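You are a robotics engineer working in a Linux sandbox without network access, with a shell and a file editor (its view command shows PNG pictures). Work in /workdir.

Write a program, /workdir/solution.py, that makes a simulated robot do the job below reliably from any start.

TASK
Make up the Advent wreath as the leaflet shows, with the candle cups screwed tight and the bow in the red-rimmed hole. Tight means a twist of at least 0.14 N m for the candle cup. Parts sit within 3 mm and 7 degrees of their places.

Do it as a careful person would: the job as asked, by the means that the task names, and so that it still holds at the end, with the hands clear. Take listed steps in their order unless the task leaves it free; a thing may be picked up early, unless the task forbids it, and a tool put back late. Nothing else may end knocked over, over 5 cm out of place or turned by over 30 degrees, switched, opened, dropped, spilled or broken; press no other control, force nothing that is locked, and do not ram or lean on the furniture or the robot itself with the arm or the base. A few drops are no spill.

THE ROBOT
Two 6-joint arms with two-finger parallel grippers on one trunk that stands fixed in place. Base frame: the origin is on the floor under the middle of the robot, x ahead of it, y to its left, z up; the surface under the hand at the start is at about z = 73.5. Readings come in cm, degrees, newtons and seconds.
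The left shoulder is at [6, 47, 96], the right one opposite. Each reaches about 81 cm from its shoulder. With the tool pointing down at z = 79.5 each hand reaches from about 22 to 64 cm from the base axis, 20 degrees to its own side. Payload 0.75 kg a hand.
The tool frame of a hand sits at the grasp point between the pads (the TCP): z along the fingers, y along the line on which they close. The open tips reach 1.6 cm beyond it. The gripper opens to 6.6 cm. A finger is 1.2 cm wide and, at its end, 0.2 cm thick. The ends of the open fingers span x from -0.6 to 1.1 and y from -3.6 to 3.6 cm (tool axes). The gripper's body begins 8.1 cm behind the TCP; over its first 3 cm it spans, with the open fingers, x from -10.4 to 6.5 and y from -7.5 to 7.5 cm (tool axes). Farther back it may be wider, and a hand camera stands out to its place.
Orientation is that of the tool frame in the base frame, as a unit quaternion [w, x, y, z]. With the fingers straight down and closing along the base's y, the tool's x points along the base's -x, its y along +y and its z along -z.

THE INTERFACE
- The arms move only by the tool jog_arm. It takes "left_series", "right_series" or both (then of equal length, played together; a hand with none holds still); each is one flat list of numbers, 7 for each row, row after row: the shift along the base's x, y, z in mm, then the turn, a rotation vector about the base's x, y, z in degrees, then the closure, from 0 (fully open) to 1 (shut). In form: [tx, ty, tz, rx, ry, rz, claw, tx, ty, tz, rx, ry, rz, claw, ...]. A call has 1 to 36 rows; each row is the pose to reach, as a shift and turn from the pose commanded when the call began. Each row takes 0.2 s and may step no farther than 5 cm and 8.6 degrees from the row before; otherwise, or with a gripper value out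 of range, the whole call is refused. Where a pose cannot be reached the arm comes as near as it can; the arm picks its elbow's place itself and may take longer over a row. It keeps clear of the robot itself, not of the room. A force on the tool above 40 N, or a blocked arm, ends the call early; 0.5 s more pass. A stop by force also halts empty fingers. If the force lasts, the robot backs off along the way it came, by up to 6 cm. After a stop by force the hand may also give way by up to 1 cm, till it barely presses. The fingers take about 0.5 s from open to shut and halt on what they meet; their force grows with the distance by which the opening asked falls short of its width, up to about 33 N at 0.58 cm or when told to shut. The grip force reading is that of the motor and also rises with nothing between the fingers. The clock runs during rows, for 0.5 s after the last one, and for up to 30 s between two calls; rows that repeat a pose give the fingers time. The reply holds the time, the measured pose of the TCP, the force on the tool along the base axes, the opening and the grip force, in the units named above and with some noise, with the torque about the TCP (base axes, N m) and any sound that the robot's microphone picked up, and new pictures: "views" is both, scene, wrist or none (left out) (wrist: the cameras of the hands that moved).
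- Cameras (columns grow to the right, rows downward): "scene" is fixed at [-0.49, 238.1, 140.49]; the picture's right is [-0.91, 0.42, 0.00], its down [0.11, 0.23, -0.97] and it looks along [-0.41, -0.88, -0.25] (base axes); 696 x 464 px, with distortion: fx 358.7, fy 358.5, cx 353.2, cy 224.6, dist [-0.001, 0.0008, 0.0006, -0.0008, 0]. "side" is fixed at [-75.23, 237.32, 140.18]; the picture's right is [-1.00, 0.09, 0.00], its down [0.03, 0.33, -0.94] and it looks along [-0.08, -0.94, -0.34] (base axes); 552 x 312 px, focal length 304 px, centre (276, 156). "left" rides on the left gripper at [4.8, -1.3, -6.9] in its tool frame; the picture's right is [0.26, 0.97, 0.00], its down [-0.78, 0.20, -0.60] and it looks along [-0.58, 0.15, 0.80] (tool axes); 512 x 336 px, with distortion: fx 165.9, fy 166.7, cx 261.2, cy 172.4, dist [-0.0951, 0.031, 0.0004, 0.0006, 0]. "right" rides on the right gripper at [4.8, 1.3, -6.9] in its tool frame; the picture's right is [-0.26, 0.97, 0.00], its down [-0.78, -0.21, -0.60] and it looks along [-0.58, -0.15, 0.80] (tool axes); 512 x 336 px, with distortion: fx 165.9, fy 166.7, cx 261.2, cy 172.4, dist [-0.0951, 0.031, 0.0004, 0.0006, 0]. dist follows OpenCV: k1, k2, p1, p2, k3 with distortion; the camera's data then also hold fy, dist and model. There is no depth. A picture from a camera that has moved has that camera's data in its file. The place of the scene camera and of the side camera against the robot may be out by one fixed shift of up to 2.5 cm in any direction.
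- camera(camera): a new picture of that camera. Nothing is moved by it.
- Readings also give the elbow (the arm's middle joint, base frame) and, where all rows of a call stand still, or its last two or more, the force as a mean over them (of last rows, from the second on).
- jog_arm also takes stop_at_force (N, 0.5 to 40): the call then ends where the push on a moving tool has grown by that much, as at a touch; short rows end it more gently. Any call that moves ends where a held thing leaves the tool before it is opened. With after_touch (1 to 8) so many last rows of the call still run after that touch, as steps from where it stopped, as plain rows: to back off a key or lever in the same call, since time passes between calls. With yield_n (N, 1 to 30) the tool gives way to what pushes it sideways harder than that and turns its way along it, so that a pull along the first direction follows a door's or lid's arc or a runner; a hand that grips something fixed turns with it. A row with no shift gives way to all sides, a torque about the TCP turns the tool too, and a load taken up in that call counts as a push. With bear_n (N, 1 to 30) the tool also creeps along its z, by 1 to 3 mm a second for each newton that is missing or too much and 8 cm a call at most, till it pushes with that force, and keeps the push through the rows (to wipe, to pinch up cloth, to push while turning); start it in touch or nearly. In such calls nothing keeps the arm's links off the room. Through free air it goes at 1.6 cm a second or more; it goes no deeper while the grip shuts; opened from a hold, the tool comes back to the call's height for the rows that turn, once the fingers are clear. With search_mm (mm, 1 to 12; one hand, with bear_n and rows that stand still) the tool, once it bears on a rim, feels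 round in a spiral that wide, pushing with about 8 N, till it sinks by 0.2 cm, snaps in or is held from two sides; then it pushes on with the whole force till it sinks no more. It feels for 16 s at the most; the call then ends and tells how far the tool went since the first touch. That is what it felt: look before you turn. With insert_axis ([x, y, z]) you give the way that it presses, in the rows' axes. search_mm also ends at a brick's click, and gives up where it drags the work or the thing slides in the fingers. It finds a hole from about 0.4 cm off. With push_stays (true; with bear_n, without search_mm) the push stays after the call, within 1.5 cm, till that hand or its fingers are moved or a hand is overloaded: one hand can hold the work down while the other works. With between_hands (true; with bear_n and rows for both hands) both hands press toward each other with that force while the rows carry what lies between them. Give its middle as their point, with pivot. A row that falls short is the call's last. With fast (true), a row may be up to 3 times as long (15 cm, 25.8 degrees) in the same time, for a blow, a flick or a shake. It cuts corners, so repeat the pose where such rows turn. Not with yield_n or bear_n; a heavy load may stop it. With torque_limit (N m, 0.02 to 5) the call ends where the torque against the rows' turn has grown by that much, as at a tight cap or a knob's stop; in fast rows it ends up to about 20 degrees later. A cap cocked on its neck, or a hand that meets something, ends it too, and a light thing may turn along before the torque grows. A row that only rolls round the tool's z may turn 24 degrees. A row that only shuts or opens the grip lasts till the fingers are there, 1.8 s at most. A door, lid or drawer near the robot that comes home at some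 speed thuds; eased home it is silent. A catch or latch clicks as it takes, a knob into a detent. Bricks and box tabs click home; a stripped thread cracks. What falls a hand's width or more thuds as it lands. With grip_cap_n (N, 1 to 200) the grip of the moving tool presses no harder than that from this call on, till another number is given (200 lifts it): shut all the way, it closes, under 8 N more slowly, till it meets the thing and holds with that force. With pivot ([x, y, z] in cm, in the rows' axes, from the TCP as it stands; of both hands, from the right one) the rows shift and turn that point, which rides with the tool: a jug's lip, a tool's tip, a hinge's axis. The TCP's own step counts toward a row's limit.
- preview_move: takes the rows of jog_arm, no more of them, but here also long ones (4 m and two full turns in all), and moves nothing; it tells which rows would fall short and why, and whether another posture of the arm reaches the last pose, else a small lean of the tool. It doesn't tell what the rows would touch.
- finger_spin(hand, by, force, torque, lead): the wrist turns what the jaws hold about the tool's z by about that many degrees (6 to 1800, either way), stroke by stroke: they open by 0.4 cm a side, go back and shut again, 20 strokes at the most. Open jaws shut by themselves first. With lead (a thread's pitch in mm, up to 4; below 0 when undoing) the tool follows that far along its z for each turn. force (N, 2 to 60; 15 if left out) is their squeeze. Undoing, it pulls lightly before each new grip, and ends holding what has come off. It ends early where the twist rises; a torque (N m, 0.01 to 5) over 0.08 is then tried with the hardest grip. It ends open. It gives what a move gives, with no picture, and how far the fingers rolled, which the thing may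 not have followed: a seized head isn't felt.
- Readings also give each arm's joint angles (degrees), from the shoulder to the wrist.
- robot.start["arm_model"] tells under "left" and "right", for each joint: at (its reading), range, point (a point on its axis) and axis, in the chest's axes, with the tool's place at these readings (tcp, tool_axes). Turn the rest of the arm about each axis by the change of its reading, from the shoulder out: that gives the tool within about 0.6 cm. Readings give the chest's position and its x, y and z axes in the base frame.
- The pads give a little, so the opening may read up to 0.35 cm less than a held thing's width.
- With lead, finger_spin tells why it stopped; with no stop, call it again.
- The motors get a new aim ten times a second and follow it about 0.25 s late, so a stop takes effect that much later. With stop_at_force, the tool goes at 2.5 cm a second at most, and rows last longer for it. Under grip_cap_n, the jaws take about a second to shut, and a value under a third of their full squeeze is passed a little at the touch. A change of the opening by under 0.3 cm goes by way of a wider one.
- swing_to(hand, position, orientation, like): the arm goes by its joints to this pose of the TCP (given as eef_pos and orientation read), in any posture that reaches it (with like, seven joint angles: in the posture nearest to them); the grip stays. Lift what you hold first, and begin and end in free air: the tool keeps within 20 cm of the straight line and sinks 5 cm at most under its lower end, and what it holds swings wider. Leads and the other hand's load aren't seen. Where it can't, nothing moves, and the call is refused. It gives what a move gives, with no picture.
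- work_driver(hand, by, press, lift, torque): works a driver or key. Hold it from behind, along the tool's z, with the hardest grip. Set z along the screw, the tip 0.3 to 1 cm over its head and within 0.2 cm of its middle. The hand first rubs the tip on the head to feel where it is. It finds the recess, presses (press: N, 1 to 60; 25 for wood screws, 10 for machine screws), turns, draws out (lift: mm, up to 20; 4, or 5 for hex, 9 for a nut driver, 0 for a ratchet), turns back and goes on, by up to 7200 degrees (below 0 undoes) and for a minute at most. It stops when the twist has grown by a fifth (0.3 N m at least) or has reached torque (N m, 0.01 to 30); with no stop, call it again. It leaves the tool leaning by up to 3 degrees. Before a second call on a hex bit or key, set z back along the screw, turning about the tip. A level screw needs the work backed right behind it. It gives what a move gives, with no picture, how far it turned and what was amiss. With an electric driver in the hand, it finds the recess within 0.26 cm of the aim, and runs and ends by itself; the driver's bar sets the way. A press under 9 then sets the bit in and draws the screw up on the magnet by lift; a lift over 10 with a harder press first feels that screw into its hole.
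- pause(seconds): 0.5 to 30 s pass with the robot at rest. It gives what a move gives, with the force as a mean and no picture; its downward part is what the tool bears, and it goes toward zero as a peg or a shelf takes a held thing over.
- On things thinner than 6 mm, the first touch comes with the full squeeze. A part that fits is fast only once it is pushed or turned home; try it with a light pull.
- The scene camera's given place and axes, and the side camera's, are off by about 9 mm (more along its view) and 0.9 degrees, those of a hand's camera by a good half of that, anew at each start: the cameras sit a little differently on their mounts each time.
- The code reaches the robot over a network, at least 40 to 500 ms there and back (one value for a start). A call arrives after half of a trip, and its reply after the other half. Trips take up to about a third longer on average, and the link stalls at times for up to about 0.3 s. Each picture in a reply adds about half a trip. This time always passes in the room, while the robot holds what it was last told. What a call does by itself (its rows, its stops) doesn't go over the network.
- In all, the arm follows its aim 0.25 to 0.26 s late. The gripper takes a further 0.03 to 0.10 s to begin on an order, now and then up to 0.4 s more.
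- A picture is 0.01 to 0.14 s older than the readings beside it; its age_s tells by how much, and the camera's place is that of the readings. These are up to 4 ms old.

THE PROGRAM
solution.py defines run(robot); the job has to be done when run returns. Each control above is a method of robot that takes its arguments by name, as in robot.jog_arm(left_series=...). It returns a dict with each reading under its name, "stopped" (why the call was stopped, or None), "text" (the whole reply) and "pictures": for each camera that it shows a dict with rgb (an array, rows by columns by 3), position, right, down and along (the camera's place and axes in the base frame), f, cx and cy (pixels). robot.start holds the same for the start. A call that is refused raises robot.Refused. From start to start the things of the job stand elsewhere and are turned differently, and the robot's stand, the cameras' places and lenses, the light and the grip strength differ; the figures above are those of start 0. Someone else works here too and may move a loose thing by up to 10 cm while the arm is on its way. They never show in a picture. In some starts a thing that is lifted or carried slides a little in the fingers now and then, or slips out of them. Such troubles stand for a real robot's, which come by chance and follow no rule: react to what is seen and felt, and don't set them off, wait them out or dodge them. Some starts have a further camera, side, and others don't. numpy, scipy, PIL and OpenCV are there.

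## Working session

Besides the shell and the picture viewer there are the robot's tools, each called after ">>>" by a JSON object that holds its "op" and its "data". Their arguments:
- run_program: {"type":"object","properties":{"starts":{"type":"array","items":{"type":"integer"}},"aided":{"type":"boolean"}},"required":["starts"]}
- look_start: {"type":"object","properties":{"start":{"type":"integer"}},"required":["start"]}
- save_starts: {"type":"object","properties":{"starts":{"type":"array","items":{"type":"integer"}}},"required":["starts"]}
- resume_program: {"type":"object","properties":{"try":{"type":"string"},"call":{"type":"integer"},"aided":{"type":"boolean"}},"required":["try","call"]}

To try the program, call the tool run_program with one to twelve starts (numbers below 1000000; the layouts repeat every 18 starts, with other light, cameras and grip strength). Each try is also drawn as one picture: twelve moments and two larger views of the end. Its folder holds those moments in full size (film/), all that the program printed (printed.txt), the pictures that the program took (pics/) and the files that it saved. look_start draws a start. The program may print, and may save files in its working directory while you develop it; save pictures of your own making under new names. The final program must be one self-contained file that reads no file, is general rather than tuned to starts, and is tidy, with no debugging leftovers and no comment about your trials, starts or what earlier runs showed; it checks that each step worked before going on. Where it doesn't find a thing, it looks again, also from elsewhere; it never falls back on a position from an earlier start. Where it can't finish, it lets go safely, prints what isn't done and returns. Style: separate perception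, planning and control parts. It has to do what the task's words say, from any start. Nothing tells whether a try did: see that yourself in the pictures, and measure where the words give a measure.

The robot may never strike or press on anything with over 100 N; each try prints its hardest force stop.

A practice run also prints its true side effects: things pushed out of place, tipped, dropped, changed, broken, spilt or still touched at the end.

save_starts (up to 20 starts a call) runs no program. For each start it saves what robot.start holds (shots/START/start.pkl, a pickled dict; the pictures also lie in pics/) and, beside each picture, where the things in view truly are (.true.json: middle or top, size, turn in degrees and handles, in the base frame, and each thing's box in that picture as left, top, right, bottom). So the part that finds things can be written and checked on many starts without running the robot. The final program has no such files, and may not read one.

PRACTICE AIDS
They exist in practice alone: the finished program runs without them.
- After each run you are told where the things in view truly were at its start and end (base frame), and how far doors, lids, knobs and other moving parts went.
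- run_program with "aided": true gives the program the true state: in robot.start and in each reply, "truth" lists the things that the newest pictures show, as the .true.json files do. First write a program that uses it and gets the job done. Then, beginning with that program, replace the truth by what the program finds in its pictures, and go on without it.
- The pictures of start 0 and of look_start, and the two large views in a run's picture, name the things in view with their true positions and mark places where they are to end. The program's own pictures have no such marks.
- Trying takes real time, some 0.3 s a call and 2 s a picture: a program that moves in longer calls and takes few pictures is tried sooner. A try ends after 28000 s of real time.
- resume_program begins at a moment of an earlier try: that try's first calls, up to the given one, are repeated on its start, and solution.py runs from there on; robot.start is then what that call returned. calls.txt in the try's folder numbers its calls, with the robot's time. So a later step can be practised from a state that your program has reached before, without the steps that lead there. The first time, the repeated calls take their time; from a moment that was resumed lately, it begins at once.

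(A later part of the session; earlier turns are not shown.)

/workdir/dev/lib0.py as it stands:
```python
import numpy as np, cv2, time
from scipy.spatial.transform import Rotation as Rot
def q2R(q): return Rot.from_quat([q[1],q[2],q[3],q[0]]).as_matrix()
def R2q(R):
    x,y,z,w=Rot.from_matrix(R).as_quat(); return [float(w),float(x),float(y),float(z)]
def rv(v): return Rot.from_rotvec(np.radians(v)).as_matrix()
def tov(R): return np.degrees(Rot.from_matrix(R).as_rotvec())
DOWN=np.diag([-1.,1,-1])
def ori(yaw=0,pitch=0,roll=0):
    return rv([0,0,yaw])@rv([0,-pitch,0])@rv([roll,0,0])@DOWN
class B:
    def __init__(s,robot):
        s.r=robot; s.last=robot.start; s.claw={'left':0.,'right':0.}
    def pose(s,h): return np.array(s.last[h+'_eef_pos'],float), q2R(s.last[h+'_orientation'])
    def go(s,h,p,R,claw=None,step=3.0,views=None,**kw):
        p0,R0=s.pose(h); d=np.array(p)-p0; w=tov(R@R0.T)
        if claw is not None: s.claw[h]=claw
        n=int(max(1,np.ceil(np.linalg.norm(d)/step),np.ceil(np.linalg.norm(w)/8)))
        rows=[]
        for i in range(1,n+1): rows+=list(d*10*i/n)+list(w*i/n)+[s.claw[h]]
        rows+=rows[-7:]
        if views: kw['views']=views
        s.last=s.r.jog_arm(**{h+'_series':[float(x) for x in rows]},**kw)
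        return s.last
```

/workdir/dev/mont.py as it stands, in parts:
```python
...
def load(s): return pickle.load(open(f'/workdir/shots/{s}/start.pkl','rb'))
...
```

View /workdir/view/s.png

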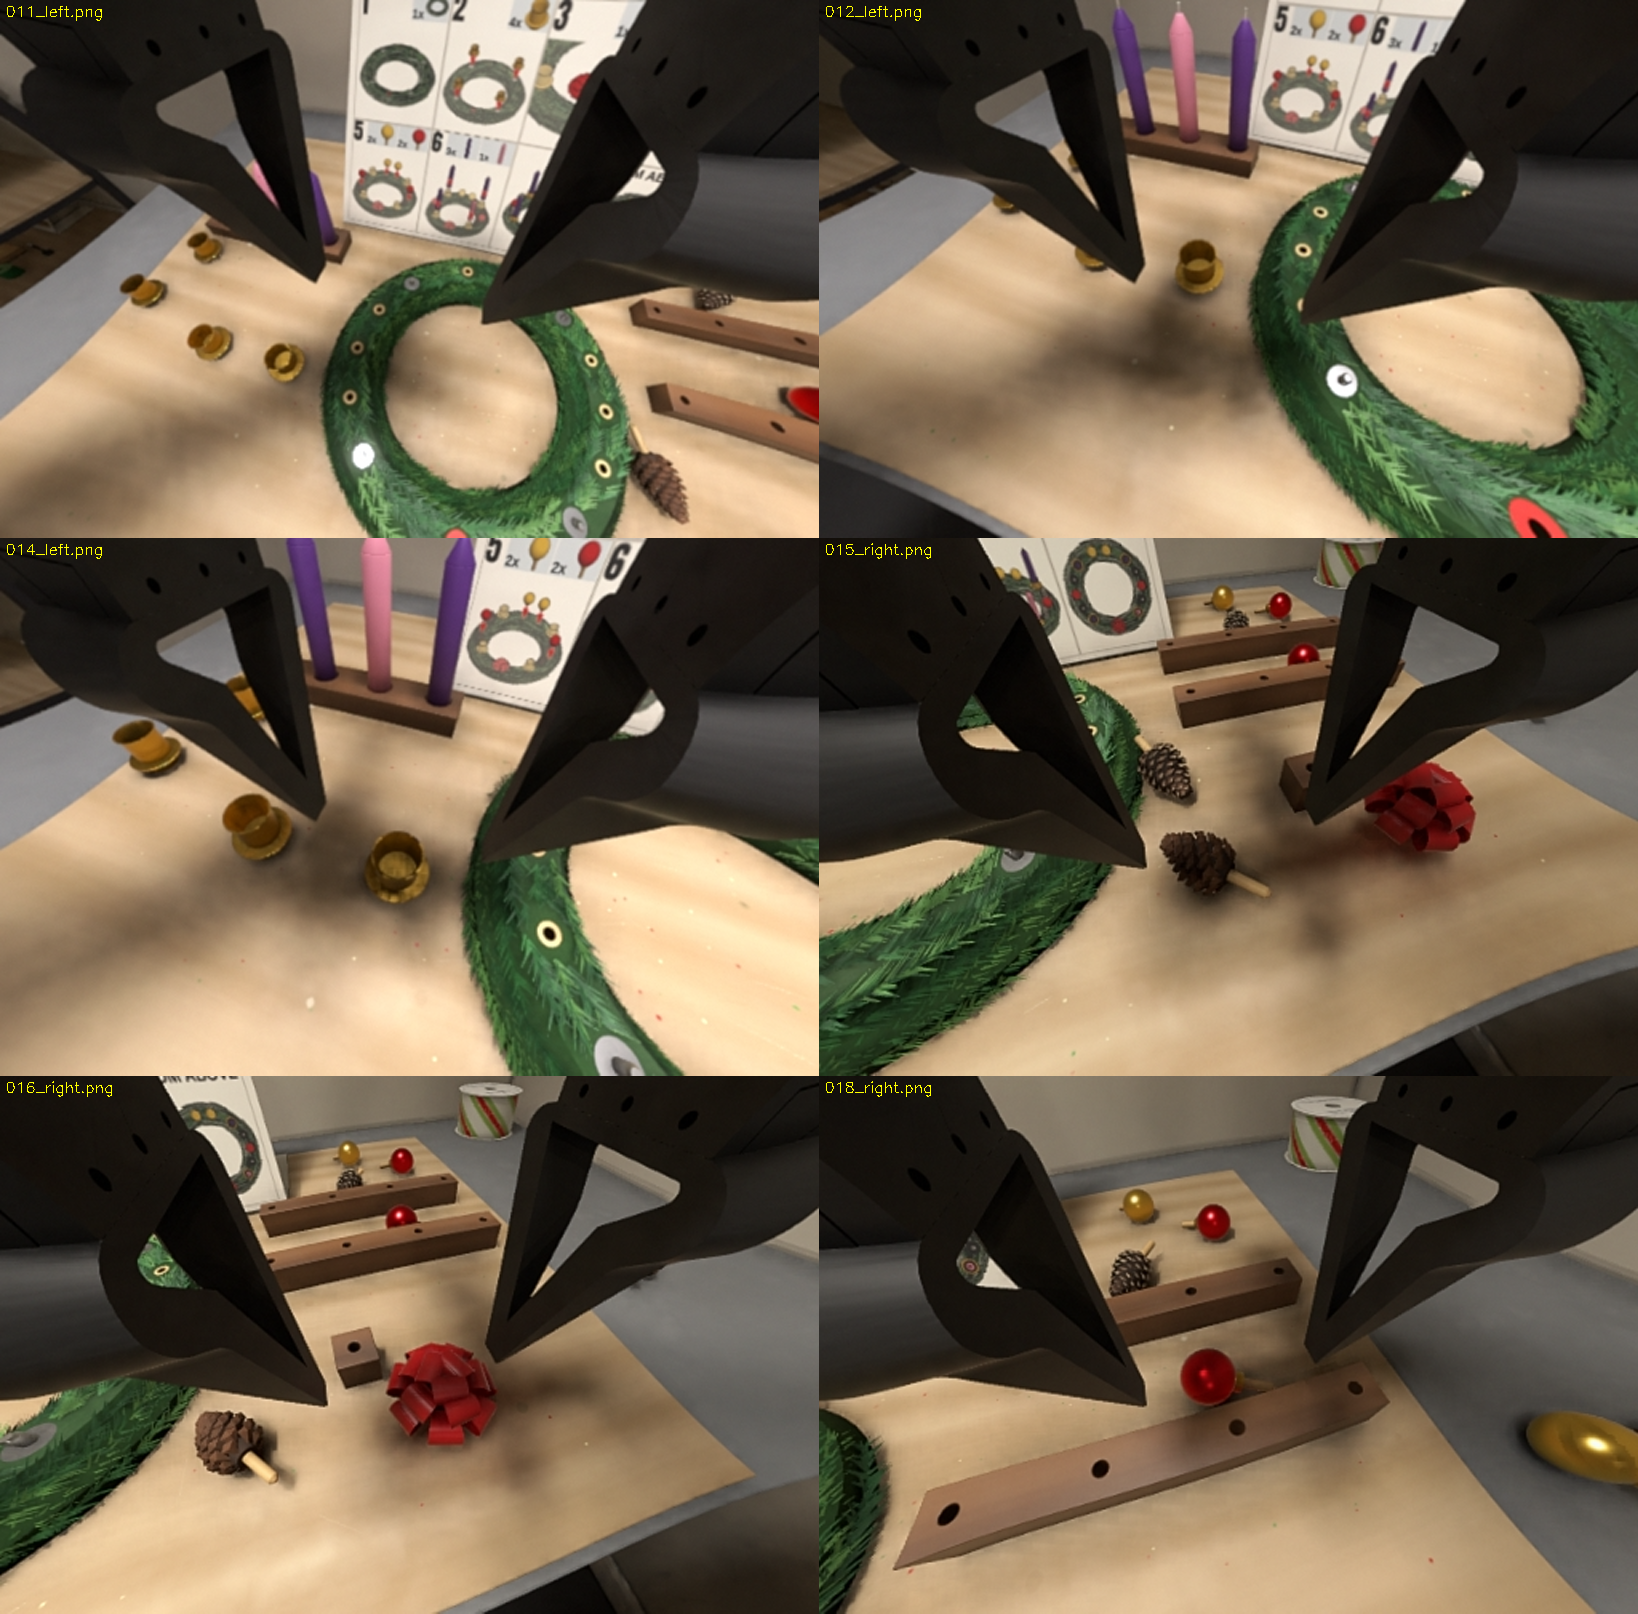

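View /workdir/runs/003_start0/film.png

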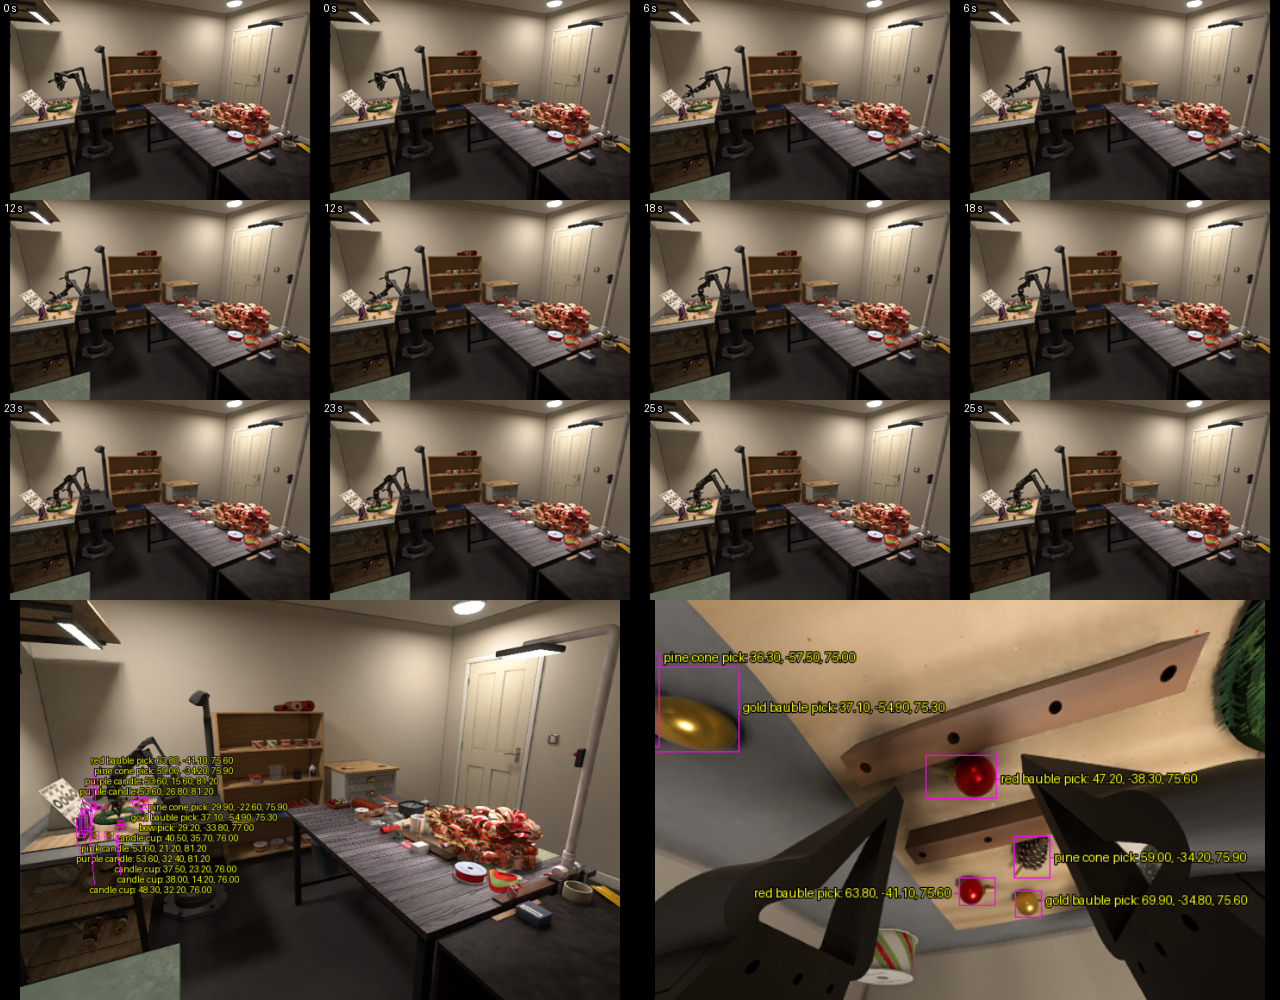

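```bash
cd /workdir; cat >> dev/lib0.py <<'E'
import pickle
class Rec:
    def __init__(s,robot):
        s._r=robot; s.start=robot.start; s.Refused=robot.Refused; s.log=[('start',{},robot.start)]
    def __getattr__(s,n):
        f=getattr(s._r,n)
        def g(**kw):
            r=f(**kw); s.log.append((n,kw,r)); return r
        return g
    def dump(s): pickle.dump(s.log,open('log.pkl','wb'))
E
cat dev/lib0.py > solution.py; cat >> solution.py <<'E'
def run(robot):
    robot=Rec(robot)
    try:
        b=B(robot)
        rng=np.random.default_rng(1)
        for h,sg in (('left',1),('right',-1)):
            o='right' if h=='left' else 'left'
            b.go(o,[28,-sg*38,104],ori())
            P=[(35,8,98,0,0,0),(35,8,98,-40,0,0),(35,8,98,-80,0,0),(35,8,98,-120,0,0),(35,8,98,40,0,0),(42,8,94,0,-20,0),(40,2,90,-30,0,0),
               (30,2,90,-30,20,0),(32,15,90,-50,25,0),(38,22,92,-80,15,0),(45,14,96,-110,0,0),(40,-4,92,-50,20,0),(40,-8,92,-50,35,0),(28,20,98,-40,-15,0),
               (25,5,98,0,0,0),(30,5,96,0,0,25),(36,14,96,0,0,-25),(35,30,100,-70,0,0),(25,35,96,-45,0,0),(45,32,102,-90,-10,0)]
            for x,y,z,yaw,pitch,roll in P:
                r=b.go(h,[x,sg*y,z],ori(sg*yaw,pitch,sg*roll),claw=0.7,step=4,views='wrist')
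                print(h,r[h+'_eef_pos'],r[h+'_joint angles'],r['stopped'])
    finally:
        robot.dump()
E
```

```text
(no output)
```

>>> {"op": "run_program", "data": {"starts": [0,1,2], "aided": true}}

```text
start 0: the program ran to its end; ended at 90 s after 42 calls; force stops 0; side effects: none; picture: runs/004_start0/film.png
truly, at the start (base frame, cm): pink candle middle [53.6, 21.2, 81.2], turned -90.0 degrees; purple candle middle [53.6, 32.4, 81.2], turned -90.0 degrees; purple candle middle [53.6, 26.8, 81.2], turned -90.0 degrees; purple candle middle [53.6, 15.6, 81.2], turned -90.0 degrees; pine cone pick middle [29.9, -22.6, 75.9], turned -63.0 degrees; pine cone pick middle [59.0, -34.2, 75.9], turned 48.0 degrees; pine cone pick middle [36.3, -57.5, 75.0], turned 36.0 degrees; pine cone pick middle [37.9, -21.2, 75.9], turned 105.0 degrees; red bauble pick middle [63.8, -41.1, 75.6], turned 0.0 degrees; red bauble pick middle [47.2, -38.3, 75.6], turned -129.0 degrees; gold bauble pick middle [69.9, -34.8, 75.6], turned 13.0 degrees; gold bauble pick middle [37.1, -54.9, 75.3], turned 67.0 degrees; bow pick middle [29.2, -33.8, 77.0], turned 162.0 degrees; candle cup middle [40.5, 35.7, 76.0], turned -146.0 degrees; candle cup middle [37.5, 23.2, 76.0], turned -84.0 degrees; candle cup middle [38.0, 14.2, 76.0], turned 171.0 degrees
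truly, at the end (base frame, cm): pink candle middle [53.6, 21.2, 81.2], turned -90.0 degrees; purple candle middle [53.6, 32.4, 81.2], turned -90.0 degrees; purple candle middle [53.6, 26.8, 81.2], turned -90.0 degrees; purple candle middle [53.6, 15.6, 81.2], turned -90.0 degrees; pine cone pick middle [29.9, -22.6, 75.9], turned -63.0 degrees; pine cone pick middle [59.0, -34.2, 75.9], turned 48.0 degrees; pine cone pick middle [37.9, -21.2, 75.9], turned 105.0 degrees; red bauble pick middle [63.8, -41.1, 75.6], turned 0.0 degrees; red bauble pick middle [47.2, -38.3, 75.6], turned -129.0 degrees; gold bauble pick middle [69.9, -34.8, 75.6], turned 13.0 degrees; gold bauble pick middle [37.1, -54.9, 75.3], turned 67.0 degrees; bow pick middle [29.2, -33.8, 77.0], turned 162.0 degrees; candle cup middle [40.5, 35.7, 76.0], turned -146.0 degrees; candle cup middle [37.5, 23.2, 76.0], turned -84.0 degrees; candle cup middle [38.0, 14.2, 76.0], turned 171.0 degrees; candle cup middle [48.3, 32.2, 76.0], turned -81.0 degrees
.7, 0.0, 42.5, 0.7, 88.5, 22.0] None
left [29.88, 1.98, 90.61] [66.7, 23.9, 0.0, 89.0, -15.5, 51.6, 43.9] None
left [31.94, 15.1, 90.85] [50.8, 3.3, 0.0, 120.6, 0.4, 30.8, 1.1] None
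left [37.63, 22.06, 92.05] [32.2, 8.0, 0.0, 109.0, 15.0, 54.5, -55.6] None
left [45.51, 13.93, 95.8] [39.7, 33.7, 0.0, 59.9, 0.5, 86.5, -69.9] None
left [39.69, -3.93, 91.6] [57.7, 43.5, 0.0, 52.4, -4.0, 66.0, 8.1] None
left [40.31, -7.87, 90.81] [59.8, 42.0, 0.0, 61.4, -8.5, 43.3, 14.3] None
left [27.93, 19.33, 99.51] [50.4, 8.7, 0.0, 92.4, 2.2, 92.1, 10.7] None
left [25.06, 5.67, 98.2] [65.6, 20.2, 0.0, 77.4, -0.7, 82.9, 65.1] None
left [29.8, 4.68, 96.0] [65.0, 47.3, 0.0, 38.6, -11.8, 116.4, 61.8] None
left [36.15, 13.96, 95.67] [39.1, 10.0, 0.0, 100.9, 23.7, 55.7, 28.6] None
left [35.19, 29.65, 100.46] [29.7, -2.0, 0.0, 103.1, 1.8, 80.1, -41.1] None
left [24.94, 35.16, 96.54] [32.4, -22.8, 0.0, 131.2, -0.4, 71.7, -13.1] None
left [44.62, 32.07, 101.32] [25.2, 14.0, 0.0, 81.2, -8.5, 89.5, -64.2] None
right [34.89, -8.27, 97.62] [53.4, 26.4, 0.0, 68.7, -0.2, 85.6, 53.3] None
right [34.75, -7.98, 97.98] [53.4, 26.4, 0.0, 67.8, 0.6, 86.2, 13.3] None
right [35.02, -7.92, 97.99] [53.0, 26.9, 0.0, 67.1, 1.0, 86.4, -27.1] None
right [35.11, -7.91, 98.0] [52.9, 26.9, 0.0, 67.1, 1.1, 86.2, -67.3] None
right [35.23, -8.33, 98.0] [53.1, 28.5, 0.0, 64.6, -0.3, 89.8, 92.8] None
right [42.03, -7.68, 93.78] [42.2, 59.6, 0.0, 18.1, 16.0, 116.6, 48.5] None
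right [40.0, -2.26, 88.9] [52.5, 49.9, 0.0, 43.7, 0.9, 87.9, 22.1] None
right [29.87, -1.9, 90.61] [66.8, 23.9, 0.0, 89.0, -15.5, 51.4, 43.9] None
right [31.77, -15.0, 90.78] [51.0, 3.3, 0.0, 120.7, 0.6, 30.6, 0.6] None
right [37.83, -22.01, 92.06] [32.3, 8.2, 0.0, 108.6, 14.7, 54.3, -55.1] None
right [45.37, -14.08, 95.74] [39.7, 33.3, 0.0, 60.6, 0.6, 86.2, -70.1] None
right [40.12, 3.7, 91.79] [57.2, 43.5, 0.0, 52.1, -4.0, 66.1, 7.9] None
right [40.15, 8.07, 90.68] [60.0, 42.4, 0.0, 60.7, -8.6, 43.8, 14.5] None
right [28.19, -19.53, 99.71] [49.8, 8.6, 0.0, 92.2, 2.1, 92.3, 9.8] None
right [24.71, -5.61, 97.99] [66.1, 20.1, 0.0, 77.8, -0.9, 82.6, 66.0] None
right [29.71, -4.39, 96.05] [65.2, 48.1, 0.0, 37.0, -11.7, 117.1, 61.5] None
right [36.26, -13.86, 95.68] [38.9, 10.4, 0.0, 100.4, 24.0, 56.1, 28.1] None
right [34.92, -29.7, 100.38] [29.8, -2.5, 0.0, 103.8, 1.7, 79.8, -40.8] None
right [25.22, -35.53, 96.49] [31.3, -22.8, 0.0, 131.2, -0.6, 71.4, -13.4] None
right [44.36, -31.77, 101.53] [25.6, 13.9, 0.0, 80.9, -8.3, 90.2, -64.4] None

start 1: the program ran to its end; ended at 109 s after 42 calls; force stops 0; side effects: none; picture: runs/004_start1/film.png
truly, at the start (base frame, cm): pink candle middle [53.6, 31.2, 81.2], turned -90.0 degrees; purple candle middle [53.6, 42.4, 81.2], turned -90.0 degrees; purple candle middle [53.6, 36.8, 81.2], turned -90.0 degrees; purple candle middle [53.6, 25.6, 81.2], turned -90.0 degrees; pine cone pick middle [50.0, -34.3, 75.9], turned 135.0 degrees; pine cone pick middle [54.4, -38.3, 75.6], turned 63.0 degrees; pine cone pick middle [58.4, -40.1, 75.0], turned 35.0 degrees; pine cone pick middle [44.0, -38.2, 75.7], turned 61.0 degrees; red bauble pick middle [36.4, -28.3, 75.6], turned 164.0 degrees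; red bauble pick middle [42.2, -16.4, 77.3], turned -5.0 degrees; gold bauble pick middle [47.8, -30.5, 75.6], turned -62.0 degrees; bow pick middle [30.9, -14.5, 77.0], turned 78.0 degrees; candle cup middle [50.7, 50.8, 75.3], turned 111.0 degrees; candle cup middle [26.3, 42.5, 76.0], turned 174.0 degrees; candle cup middle [26.9, 34.6, 76.0], turned 126.0 degrees; candle cup middle [44.1, 46.7, 76.0], turned 79.0 degrees
truly, at the end (base frame, cm): pink candle middle [53.6, 31.2, 81.2], turned -90.0 degrees; purple candle middle [53.6, 42.4, 81.2], turned -90.0 degrees; purple candle middle [53.6, 36.8, 81.2], turned -90.0 degrees; purple candle middle [53.6, 25.6, 81.2], turned -90.0 degrees; pine cone pick middle [50.0, -34.3, 75.9], turned 135.0 degrees; pine cone pick middle [54.4, -38.3, 75.6], turned 63.0 degrees; pine cone pick middle [58.4, -40.1, 75.0], turned 35.0 degrees; pine cone pick middle [44.0, -38.2, 75.7], turned 61.0 degrees; red bauble pick middle [36.4, -28.3, 75.6], turned 164.0 degrees; red bauble pick middle [42.2, -16.4, 77.3], turned -5.0 degrees; gold bauble pick middle [47.8, -30.5, 75.6], turned -62.0 degrees; gold bauble pick middle [66.9, -38.0, 75.4], turned -68.0 degrees; bow pick middle [30.9, -14.5, 77.0], turned 78.0 degrees; candle cup middle [50.7, 50.8, 75.3], turned 111.0 degrees; candle cup middle [26.3, 42.5, 76.0], turned 174.0 degrees; candle cup middle [26.9, 34.6, 76.0], turned 126.0 degrees
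 43.2, 1.1, 87.7, 21.7] None
left [30.18, 1.95, 90.55] [66.5, 24.3, 0.0, 88.6, -15.5, 51.6, 43.6] None
left [31.86, 14.89, 90.74] [51.0, 3.6, 0.0, 120.3, 0.8, 30.9, 0.9] None
left [37.64, 22.21, 92.26] [32.0, 7.5, 0.0, 109.2, 15.2, 54.3, -56.0] None
left [45.39, 14.07, 95.76] [39.6, 33.5, 0.0, 60.3, 0.7, 86.6, -70.2] None
left [39.9, -3.85, 91.66] [57.5, 43.9, 0.0, 51.7, -3.9, 66.5, 7.5] None
left [40.31, -8.09, 90.62] [59.9, 42.6, 0.0, 60.6, -8.8, 43.8, 15.2] None
left [27.81, 19.45, 99.79] [50.4, 8.3, 0.0, 92.5, 2.2, 92.4, 10.4] None
left [24.99, 5.65, 98.14] [65.8, 20.3, 0.0, 77.3, -0.9, 83.0, 65.3] None
left [29.79, 4.54, 95.87] [65.0, 47.7, 0.0, 38.1, -11.7, 116.5, 61.8] None
left [36.21, 13.97, 95.65] [39.0, 10.2, 0.0, 100.6, 23.9, 56.0, 28.5] None
left [35.25, 29.8, 100.42] [29.4, -2.1, 0.0, 103.2, 1.8, 79.9, -41.5] None
left [24.9, 35.32, 96.51] [32.2, -23.0, 0.0, 131.4, -0.5, 71.6, -13.0] None
left [44.63, 31.71, 101.51] [25.5, 14.3, 0.0, 80.2, -8.2, 90.2, -64.2] None
right [35.05, -8.3, 97.46] [53.1, 26.5, 0.0, 68.7, -0.1, 85.4, 52.9] None
right [34.97, -7.93, 98.0] [53.2, 26.9, 0.0, 67.1, 0.7, 86.6, 13.5] None
right [35.02, -7.73, 98.04] [53.2, 26.9, 0.0, 67.0, 1.0, 86.1, -27.1] None
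right [34.92, -7.89, 97.74] [53.1, 26.9, 0.0, 67.6, 1.0, 85.9, -67.0] None
right [34.93, -8.22, 98.25] [53.4, 28.2, 0.0, 64.5, -0.3, 90.1, 92.4] None
right [41.98, -8.12, 93.3] [42.0, 60.9, 0.0, 16.7, 16.0, 118.4, 49.1] None
right [39.87, -2.44, 88.75] [52.3, 49.3, 0.0, 45.1, 1.4, 87.2, 21.6] None
right [30.25, -1.37, 91.21] [66.7, 24.1, 0.0, 87.8, -15.9, 51.4, 43.5] None
right [31.96, -14.99, 90.66] [50.6, 3.6, 0.0, 120.6, 1.6, 30.3, 0.0] None
right [37.68, -22.25, 92.23] [32.1, 7.6, 0.0, 109.2, 14.7, 54.3, -55.5] None
right [45.31, -13.97, 95.87] [39.7, 33.3, 0.0, 60.4, 0.8, 86.4, -70.4] None
right [39.87, 3.85, 91.68] [57.5, 43.8, 0.0, 51.8, -4.1, 66.5, 8.0] None
right [40.37, 8.03, 90.65] [59.9, 42.4, 0.0, 61.2, -9.0, 43.0, 14.9] None
right [28.09, -19.48, 99.66] [49.8, 8.9, 0.0, 92.0, 2.5, 92.7, 9.8] None
right [24.72, -5.58, 98.11] [66.0, 20.1, 0.0, 77.7, -0.7, 82.8, 65.7] None
right [29.99, -4.61, 95.85] [64.9, 47.9, 0.0, 37.8, -12.0, 116.6, 61.7] None
right [36.14, -13.96, 95.65] [39.1, 10.0, 0.0, 101.0, 23.8, 55.5, 28.3] None
right [35.04, -29.84, 100.57] [29.5, -2.3, 0.0, 103.3, 1.9, 80.4, -41.0] None
right [24.97, -35.25, 96.48] [32.2, -22.8, 0.0, 131.2, -0.4, 71.6, -13.6] None
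right [44.68, -31.77, 101.38] [25.5, 14.5, 0.0, 80.2, -8.4, 90.3, -63.7] None

start 2: the program ran to its end; ended at 94 s after 42 calls; force stops 0; side effects: none; picture: runs/004_start2/film.png
truly, at the start (base frame, cm): pink candle middle [53.6, 26.2, 81.2], turned -90.0 degrees; purple candle middle [53.6, 37.4, 81.2], turned -90.0 degrees; purple candle middle [53.6, 31.8, 81.2], turned -90.0 degrees; purple candle middle [53.6, 20.6, 81.2], turned -90.0 degrees; pine cone pick middle [56.7, -30.0, 76.2], turned -26.0 degrees; pine cone pick middle [42.4, -50.9, 75.3], turned 43.0 degrees; pine cone pick middle [28.2, -28.9, 75.9], turned -5.0 degrees; pine cone pick middle [38.3, -53.3, 75.0], turned 158.0 degrees; red bauble pick middle [49.3, -24.9, 75.6], turned 129.0 degrees; gold bauble pick middle [47.0, -23.3, 77.0], turned 172.0 degrees; gold bauble pick middle [34.5, -55.7, 74.7], turned -53.0 degrees; bow pick middle [37.1, -23.5, 76.2], turned -103.0 degrees; candle cup middle [32.5, 30.4, 76.0], turned 159.0 degrees; candle cup middle [29.1, 38.6, 76.0], turned -49.0 degrees; candle cup middle [58.3, 36.8, 76.0], turned 103.0 degrees; candle cup middle [56.5, 49.9, 75.1], turned -91.0 degrees
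truly, at the end (base frame, cm): pink candle middle [53.6, 26.2, 81.2], turned -90.0 degrees; purple candle middle [53.6, 37.4, 81.2], turned -90.0 degrees; purple candle middle [53.6, 31.8, 81.2], turned -90.0 degrees; purple candle middle [53.6, 20.6, 81.2], turned -90.0 degrees; pine cone pick middle [56.7, -30.0, 76.2], turned -26.0 degrees; pine cone pick middle [42.4, -50.9, 75.3], turned 43.0 degrees; pine cone pick middle [28.2, -28.9, 75.9], turned -5.0 degrees; pine cone pick middle [38.3, -53.3, 75.0], turned 158.0 degrees; red bauble pick middle [49.3, -24.9, 75.6], turned 129.0 degrees; red bauble pick middle [53.8, -55.3, 74.7], turned -153.0 degrees; gold bauble pick middle [47.0, -23.3, 77.0], turned 172.0 degrees; bow pick middle [37.1, -23.5, 76.2], turned -103.0 degrees; candle cup middle [32.5, 30.4, 76.0], turned 159.0 degrees; candle cup middle [29.1, 38.6, 76.0], turned -49.0 degrees; candle cup middle [58.3, 36.8, 76.0], turned 103.0 degrees; candle cup middle [56.5, 49.9, 75.1], turned -91.0 degrees
 42.8, 0.5, 88.1, 22.0] None
left [29.84, 2.01, 90.38] [66.8, 24.1, 0.0, 89.1, -15.6, 51.6, 43.9] None
left [31.87, 14.83, 90.65] [50.8, 3.7, 0.0, 120.5, 1.6, 30.3, -0.2] None
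left [37.83, 22.12, 92.12] [32.1, 7.9, 0.0, 108.9, 14.8, 54.1, -55.2] None
left [45.47, 14.31, 96.05] [39.3, 33.1, 0.0, 60.4, 0.8, 86.7, -70.3] None
left [39.77, -4.03, 91.54] [57.7, 44.1, 0.0, 51.4, -4.1, 66.5, 7.7] None
left [40.38, -8.08, 90.6] [59.8, 42.6, 0.0, 60.7, -8.4, 43.4, 14.3] None
left [27.82, 19.56, 99.85] [50.1, 8.4, 0.0, 92.3, 2.5, 92.9, 10.4] None
left [24.98, 5.48, 98.14] [65.9, 20.5, 0.0, 77.0, -1.1, 83.0, 66.0] None
left [29.8, 4.69, 95.92] [64.9, 47.2, 0.0, 38.8, -11.6, 116.2, 61.4] None
left [36.25, 14.03, 95.52] [38.9, 10.3, 0.0, 100.8, 23.8, 55.9, 28.6] None
left [34.98, 29.69, 100.69] [29.5, -2.4, 0.0, 103.1, 2.3, 80.6, -41.6] None
left [25.11, 35.17, 96.34] [32.6, -22.4, 0.0, 131.2, -1.0, 71.2, -12.2] None
left [44.74, 32.0, 101.69] [25.1, 14.2, 0.0, 80.1, -8.3, 90.4, -64.8] None
right [35.16, -8.33, 97.53] [53.1, 26.5, 0.0, 68.7, -0.3, 85.3, 53.2] None
right [34.95, -8.05, 97.84] [53.1, 26.7, 0.0, 67.8, 0.7, 86.0, 13.5] None
right [34.85, -7.83, 98.26] [53.1, 26.8, 0.0, 66.7, 1.3, 86.9, -27.2] None
right [35.11, -7.83, 98.21] [53.0, 26.9, 0.0, 66.7, 0.8, 86.4, -67.2] None
right [35.0, -8.29, 97.78] [53.3, 27.9, 0.0, 65.9, -0.4, 88.7, 92.5] None
right [42.02, -7.66, 93.96] [42.2, 59.9, 0.0, 17.1, 16.1, 117.3, 48.6] None
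right [39.96, -2.28, 88.76] [52.5, 49.3, 0.0, 45.2, 0.8, 86.7, 23.0] None
right [29.84, -1.9, 90.5] [66.8, 24.4, 0.0, 88.3, -15.3, 52.4, 43.4] None
right [32.29, -15.1, 90.69] [50.0, 3.7, 0.0, 120.5, 2.2, 30.3, -0.9] None
right [37.51, -22.11, 92.16] [32.3, 7.4, 0.0, 109.5, 15.0, 53.9, -55.9] None
right [45.45, -14.05, 95.88] [39.7, 33.6, 0.0, 59.9, 0.5, 86.8, -70.2] None
right [39.83, 4.09, 91.56] [57.6, 44.0, 0.0, 51.6, -3.8, 66.1, 7.9] None
right [40.28, 8.02, 90.56] [59.9, 42.5, 0.0, 60.9, -8.7, 43.4, 14.7] None
right [28.24, -19.55, 99.96] [49.9, 8.8, 0.0, 91.5, 2.0, 93.2, 10.0] None
right [24.73, -5.53, 98.09] [66.0, 20.1, 0.0, 77.7, -0.7, 82.6, 65.8] None
right [29.83, -4.77, 95.89] [64.8, 47.0, 0.0, 39.3, -11.5, 116.0, 61.6] None
right [36.07, -14.02, 95.49] [39.3, 10.1, 0.0, 101.0, 23.3, 55.8, 29.0] None
right [35.21, -29.7, 100.58] [29.4, -1.8, 0.0, 102.6, 2.1, 80.8, -41.5] None
right [24.87, -35.3, 96.53] [32.3, -23.3, 0.0, 131.6, -0.6, 71.4, -12.8] None
right [44.53, -31.83, 101.37] [25.3, 14.1, 0.0, 80.8, -8.0, 89.9, -64.1] None
```

```bash
ls /workdir/runs /workdir/runs/004*
```

```text
/workdir/runs:
002_start1
003_start0
004_start0
004_start1
004_start2

/workdir/runs/004_start0:
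calls.txt
film
film.png
log.pkl
pics
printed.txt
solution.py

/workdir/runs/004_start1:
calls.txt
film
film.png
log.pkl
pics
printed.txt
solution.py

/workdir/runs/004_start2:
calls.txt
film
film.png
log.pkl
pics
printed.txt
solution.py
```

```bash
cd /workdir; cat > dev/kin.py <<'E'
import numpy as np, pickle
from lib0 import *
IDX=[0,1,3,4,5,6]
def axrot(a,deg): return Rot.from_rotvec(np.asarray(a)/np.linalg.norm(a)*np.radians(deg)).as_matrix()
def zero(m):
    P=np.array(m['point'])[IDX].astype(float); A=np.array(m['axis'])[IDX].astype(float); q=np.array(m['at'])[IDX]
    t=np.array(m['tcp'],float); R=np.array(m['tool_axes']).T
    for i in range(5,-1,-1):
        M=axrot(A[i],-q[i])
        P[i+1:]=(P[i+1:]-P[i])@M.T+P[i]; A[i+1:]=A[i+1:]@M.T; t=M@(t-P[i])+P[i]; R=M@R
    return P,A,t,R
if __name__=='__main__':
    np.set_printoptions(precision=3,suppress=True)
    for s in (0,1):
        d=pickle.load(open(f'/workdir/shots/{s}/start.pkl','rb'))
        for h in ('left','right'):
            P,A,t,R=zero(d['arm_model'][h]); print(h); print(np.hstack([P,A])); print(t,R.ravel())
    for s in range(18):
        d=pickle.load(open(f'/workdir/shots/{s}/start.pkl','rb'))
        o=[]
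        for h in ('left','right'):
            p=d['pictures'][h]; R=q2R(d[h+'_orientation']); t=np.array(d[h+'_eef_pos'])
            o+=[R.T@(p['position']-t), R.T@p['along'], (p['f'],p['fy'],p['cx'],p['cy']), p['dist']]
        if s<4: print(s,*o, d['chest position'], list(d['pictures']))
E
cd dev; python3 kin.py
```

```text
left
[[ 6.    47.    -4.81   0.     0.    -1.   ]
 [ 6.    47.     0.     0.     1.     0.   ]
 [11.956 46.999 30.004  0.     1.    -0.   ]
 [11.962 47.004 50.004 -0.    -0.    -1.   ]
 [11.965 46.996 60.003 -0.     1.    -0.   ]
 [11.965 46.997 70.476 -0.     0.    -1.   ]]
[11.96  47.004 79.979] [ 1.     0.001 -0.001 -0.001  1.    -0.     0.001  0.     1.   ]
right
[[  6.    -47.     -4.8     0.      0.      1.   ]
 [  6.    -47.      0.     -0.      1.      0.   ]
 [ 11.957 -46.996  30.005  -0.      1.     -0.   ]
 [ 11.967 -46.999  50.005  -0.     -0.      1.   ]
 [ 11.962 -46.998  60.      0.      1.      0.   ]
 [ 11.96  -47.004  70.472  -0.     -0.      1.   ]]
[ 11.951 -47.001  79.974] [ 1.    -0.001 -0.001  0.001  1.    -0.     0.001  0.     1.   ]
left
[[ 6.    47.    -4.8    0.     0.    -1.   ]
 [ 6.    47.     0.     0.     1.     0.   ]
 [11.949 47.    30.001  0.     1.    -0.   ]
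 [11.95  47.    50.     0.     0.    -1.   ]
 [11.95  46.996 60.003 -0.     1.     0.   ]
 [11.947 46.994 70.475  0.     0.    -1.   ]]
[11.942 46.994 79.977] [ 1.     0.001 -0.001 -0.001  1.    -0.     0.001  0.     1.   ]
right
[[  6.    -47.     -4.81    0.      0.      1.   ]
 [  6.    -47.      0.     -0.      1.      0.   ]
 [ 11.954 -47.004  30.002  -0.      1.      0.   ]
 [ 11.953 -47.006  50.     -0.     -0.      1.   ]
 [ 11.957 -47.     59.999  -0.      1.      0.   ]
 [ 11.954 -47.005  70.472  -0.     -0.      1.   ]]
[ 11.953 -47.006  79.965] [ 1.    -0.001 -0.001  0.001  1.    -0.     0.001  0.     1.   ]
0 [ 4.806 -1.254 -6.917] [-0.576  0.154  0.803] (165.9, 166.7, 261.2, 172.4) [-0.095  0.031  0.     0.001  0.   ] [ 4.749  1.322 -6.954] [-0.576 -0.152  0.803] (165.9, 166.7, 261.2, 172.4) [-0.095  0.031  0.     0.001  0.   ] [-0.0, -0.01, 96.01] ['scene', 'right', 'left', 'side']
1 [ 4.806 -1.242 -6.922] [-0.577  0.153  0.802] (165.9, 166.7, 261.2, 172.4) [-0.095  0.031  0.     0.001  0.   ] [ 4.707  1.288 -6.951] [-0.577 -0.153  0.802] (165.9, 166.7, 261.2, 172.4) [-0.095  0.031  0.     0.001  0.   ] [-0.01, -0.02, 96.0] ['scene', 'right', 'left', 'side']
2 [ 4.778 -1.22  -6.929] [-0.578  0.152  0.802] (165.9, 166.7, 261.2, 172.4) [-0.095  0.031  0.     0.001  0.   ] [ 4.762  1.203 -6.965] [-0.577 -0.152  0.803] (165.9, 166.7, 261.2, 172.4) [-0.095  0.031  0.     0.001  0.   ] [0.01, -0.01, 95.99] ['scene', 'right', 'left', 'side']
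3 [ 4.765 -1.303 -6.928] [-0.577  0.152  0.803] (165.9, 166.7, 261.2, 172.4) [-0.095  0.031  0.     0.001  0.   ] [ 4.824  1.288 -6.963] [-0.577 -0.154  0.803] (165.9, 166.7, 261.2, 172.4) [-0.095  0.031  0.     0.001  0.   ] [0.01, 0.0, 96.01] ['scene', 'right', 'left', 'side']
```

```bash
cd /workdir; cat > dev/cal1.py <<'E'
import numpy as np, pickle, cv2
from lib0 import *
from scipy import ndimage as ni
from scipy.optimize import least_squares
np.set_printoptions(precision=2,suppress=True,linewidth=200)
def K(p): return np.array([[p['f'],0,p['cx']],[0,p['fy'],p['cy']],[0,0,1.]])
def und(p,uv):
    return cv2.undistortPointsIter(np.array(uv,float).reshape(-1,1,2),K(p),np.array(p['dist'],float),None,None,(3,50,1e-9)).reshape(-1,2)
def camR(p):
    M=np.array([p['right'],p['down'],p['along']]).T; u,s,v=np.linalg.svd(M); return u@v
def proj(p,X,R=None,c=None):
    R=camR(p) if R is None else R; c=p['position'] if c is None else c
    Y=(np.atleast_2d(X)-c)@R; x=Y[:,:2]/Y[:,2:]; r2=(x*x).sum(1); k1,k2,p1,p2,k3=p['dist']
    d=1+k1*r2+k2*r2*r2
    xd=x[:,0]*d+2*p1*x[:,0]*x[:,1]+p2*(r2+2*x[:,0]**2); yd=x[:,1]*d+p1*(r2+2*x[:,1]**2)+2*p2*x[:,0]*x[:,1]
    return np.c_[p['f']*xd+p['cx'],p['fy']*yd+p['cy']]
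def marks(p):
    im=p['rgb'].astype(np.float32); r,g,b=im[...,0],im[...,1],im[...,2]
    green=(g>r*1.1+2)&(g>b*1.05)
    green=ni.binary_closing(green,iterations=1)
    lab,n=ni.label(~green); out=[]
    for i,sl in enumerate(ni.find_objects(lab)):
        m=lab[sl]==i+1; a=m.sum()
        if a<14 or a>1500 or sl[0].start==0 or sl[1].start==0 or sl[0].stop==336 or sl[1].stop==512: continue
        px=im[sl][m]
        if np.percentile(px[:,0],80)<110: continue
        rr=np.percentile(px[:,0],80); hi=px[px[:,0]>=rr].mean(0)
        kind='red' if hi[0]>1.6*hi[1] else ('gold' if hi[0]>1.18*hi[2] else 'grey')
        s2=(slice(max(0,sl[0].start-2),sl[0].stop+2),slice(max(0,sl[1].start-2),sl[1].stop+2))
        w=r[s2]-(0 if kind!='red' else g[s2]*0.5); mm=ni.binary_dilation(lab[s2]==i+1,iterations=1)
        up=cv2.resize(w*mm,None,fx=4,fy=4,interpolation=cv2.INTER_CUBIC); t=np.percentile(w[lab[s2]==i+1],85)*0.6
        f=ni.binary_fill_holes(up>t); 
        cs,_=cv2.findContours(f.astype(np.uint8),0,1); c=cv2.convexHull(np.vstack(cs)); M=cv2.moments(c)
        if M['m00']<50: continue
        out.append(((M['m10']/M['m00']+.5)/4-.5+s2[1].start,(M['m01']/M['m00']+.5)/4-.5+s2[0].start,kind,M['m00']/16))
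    return out
def onz(p,uv,z):
    x=und(p,uv); d=np.c_[x,np.ones(len(x))]@camR(p).T
    return p['position']+d*((z-p['position'][2])/d[:,2])[:,None]
def frames(run):
    L=pickle.load(open(f'/workdir/runs/{run}/log.pkl','rb')); F=[]
    for n,kw,r in L:
        for h in ('left','right'):
            if h in r.get('pictures',{}): F.append((h,r['pictures'][h],r))
    return F
if __name__=='__main__':
    import sys
    F=frames('004_start0')
    print(F[3][2].keys()); print(str(F[3][2]['truth'])[:400])
    cv=np.zeros((700,700,3),np.uint8)
    for h,p,r in F:
        m=marks(p)
        if not m: continue
        X=onz(p,[a[:2] for a in m],77.5)
        for a,x in zip(m,X):
            col={'red':(0,0,255),'gold':(0,200,255),'grey':(255,255,255)}[a[2]]
            q=(int(350-(x[1]+3)*20),int(350-(x[0]-41)*20))
            cv2.circle(cv,q,3,col,-1 if h=='left' else 1)
    cv2.imwrite('/workdir/view/s.png',cv)
E
cd dev; python3 cal1.py
```

```text
dict_keys(['stopped', 'text', 'time', 'left_eef_pos', 'left_orientation', 'left_wrist_force', 'left_wrist_torque', 'left_finger_gap', 'left_grasp_force', 'left_joint angles', 'left_elbow', 'right_eef_pos', 'right_orientation', 'right_wrist_force', 'right_wrist_torque', 'right_finger_gap', 'right_grasp_force', 'right_joint angles', 'right_elbow', "left joints allow a turn about the tool's z of", 'chest position', 'chest axes', 'truth', 'pictures'])
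[{'name': 'pink candle', 'centre': [53.6, 21.2, 81.2], 'size': [2.2, 2.2, 13.0], 'yaw': -90.0, 'tilt': 0, 'foot_top_z': [74.7, 87.7]}, {'name': 'purple candle', 'centre': [53.6, 32.4, 81.2], 'size': [2.2, 2.2, 13.0], 'yaw': -90.0, 'tilt': 0, 'foot_top_z': [74.7, 87.7]}, {'name': 'purple candle', 'centre': [53.6, 26.8, 81.2], 'size': [2.2, 2.2, 13.0], 'yaw': -90.0, 'tilt': 0, 'foot_top_z': [74.7, 8
```

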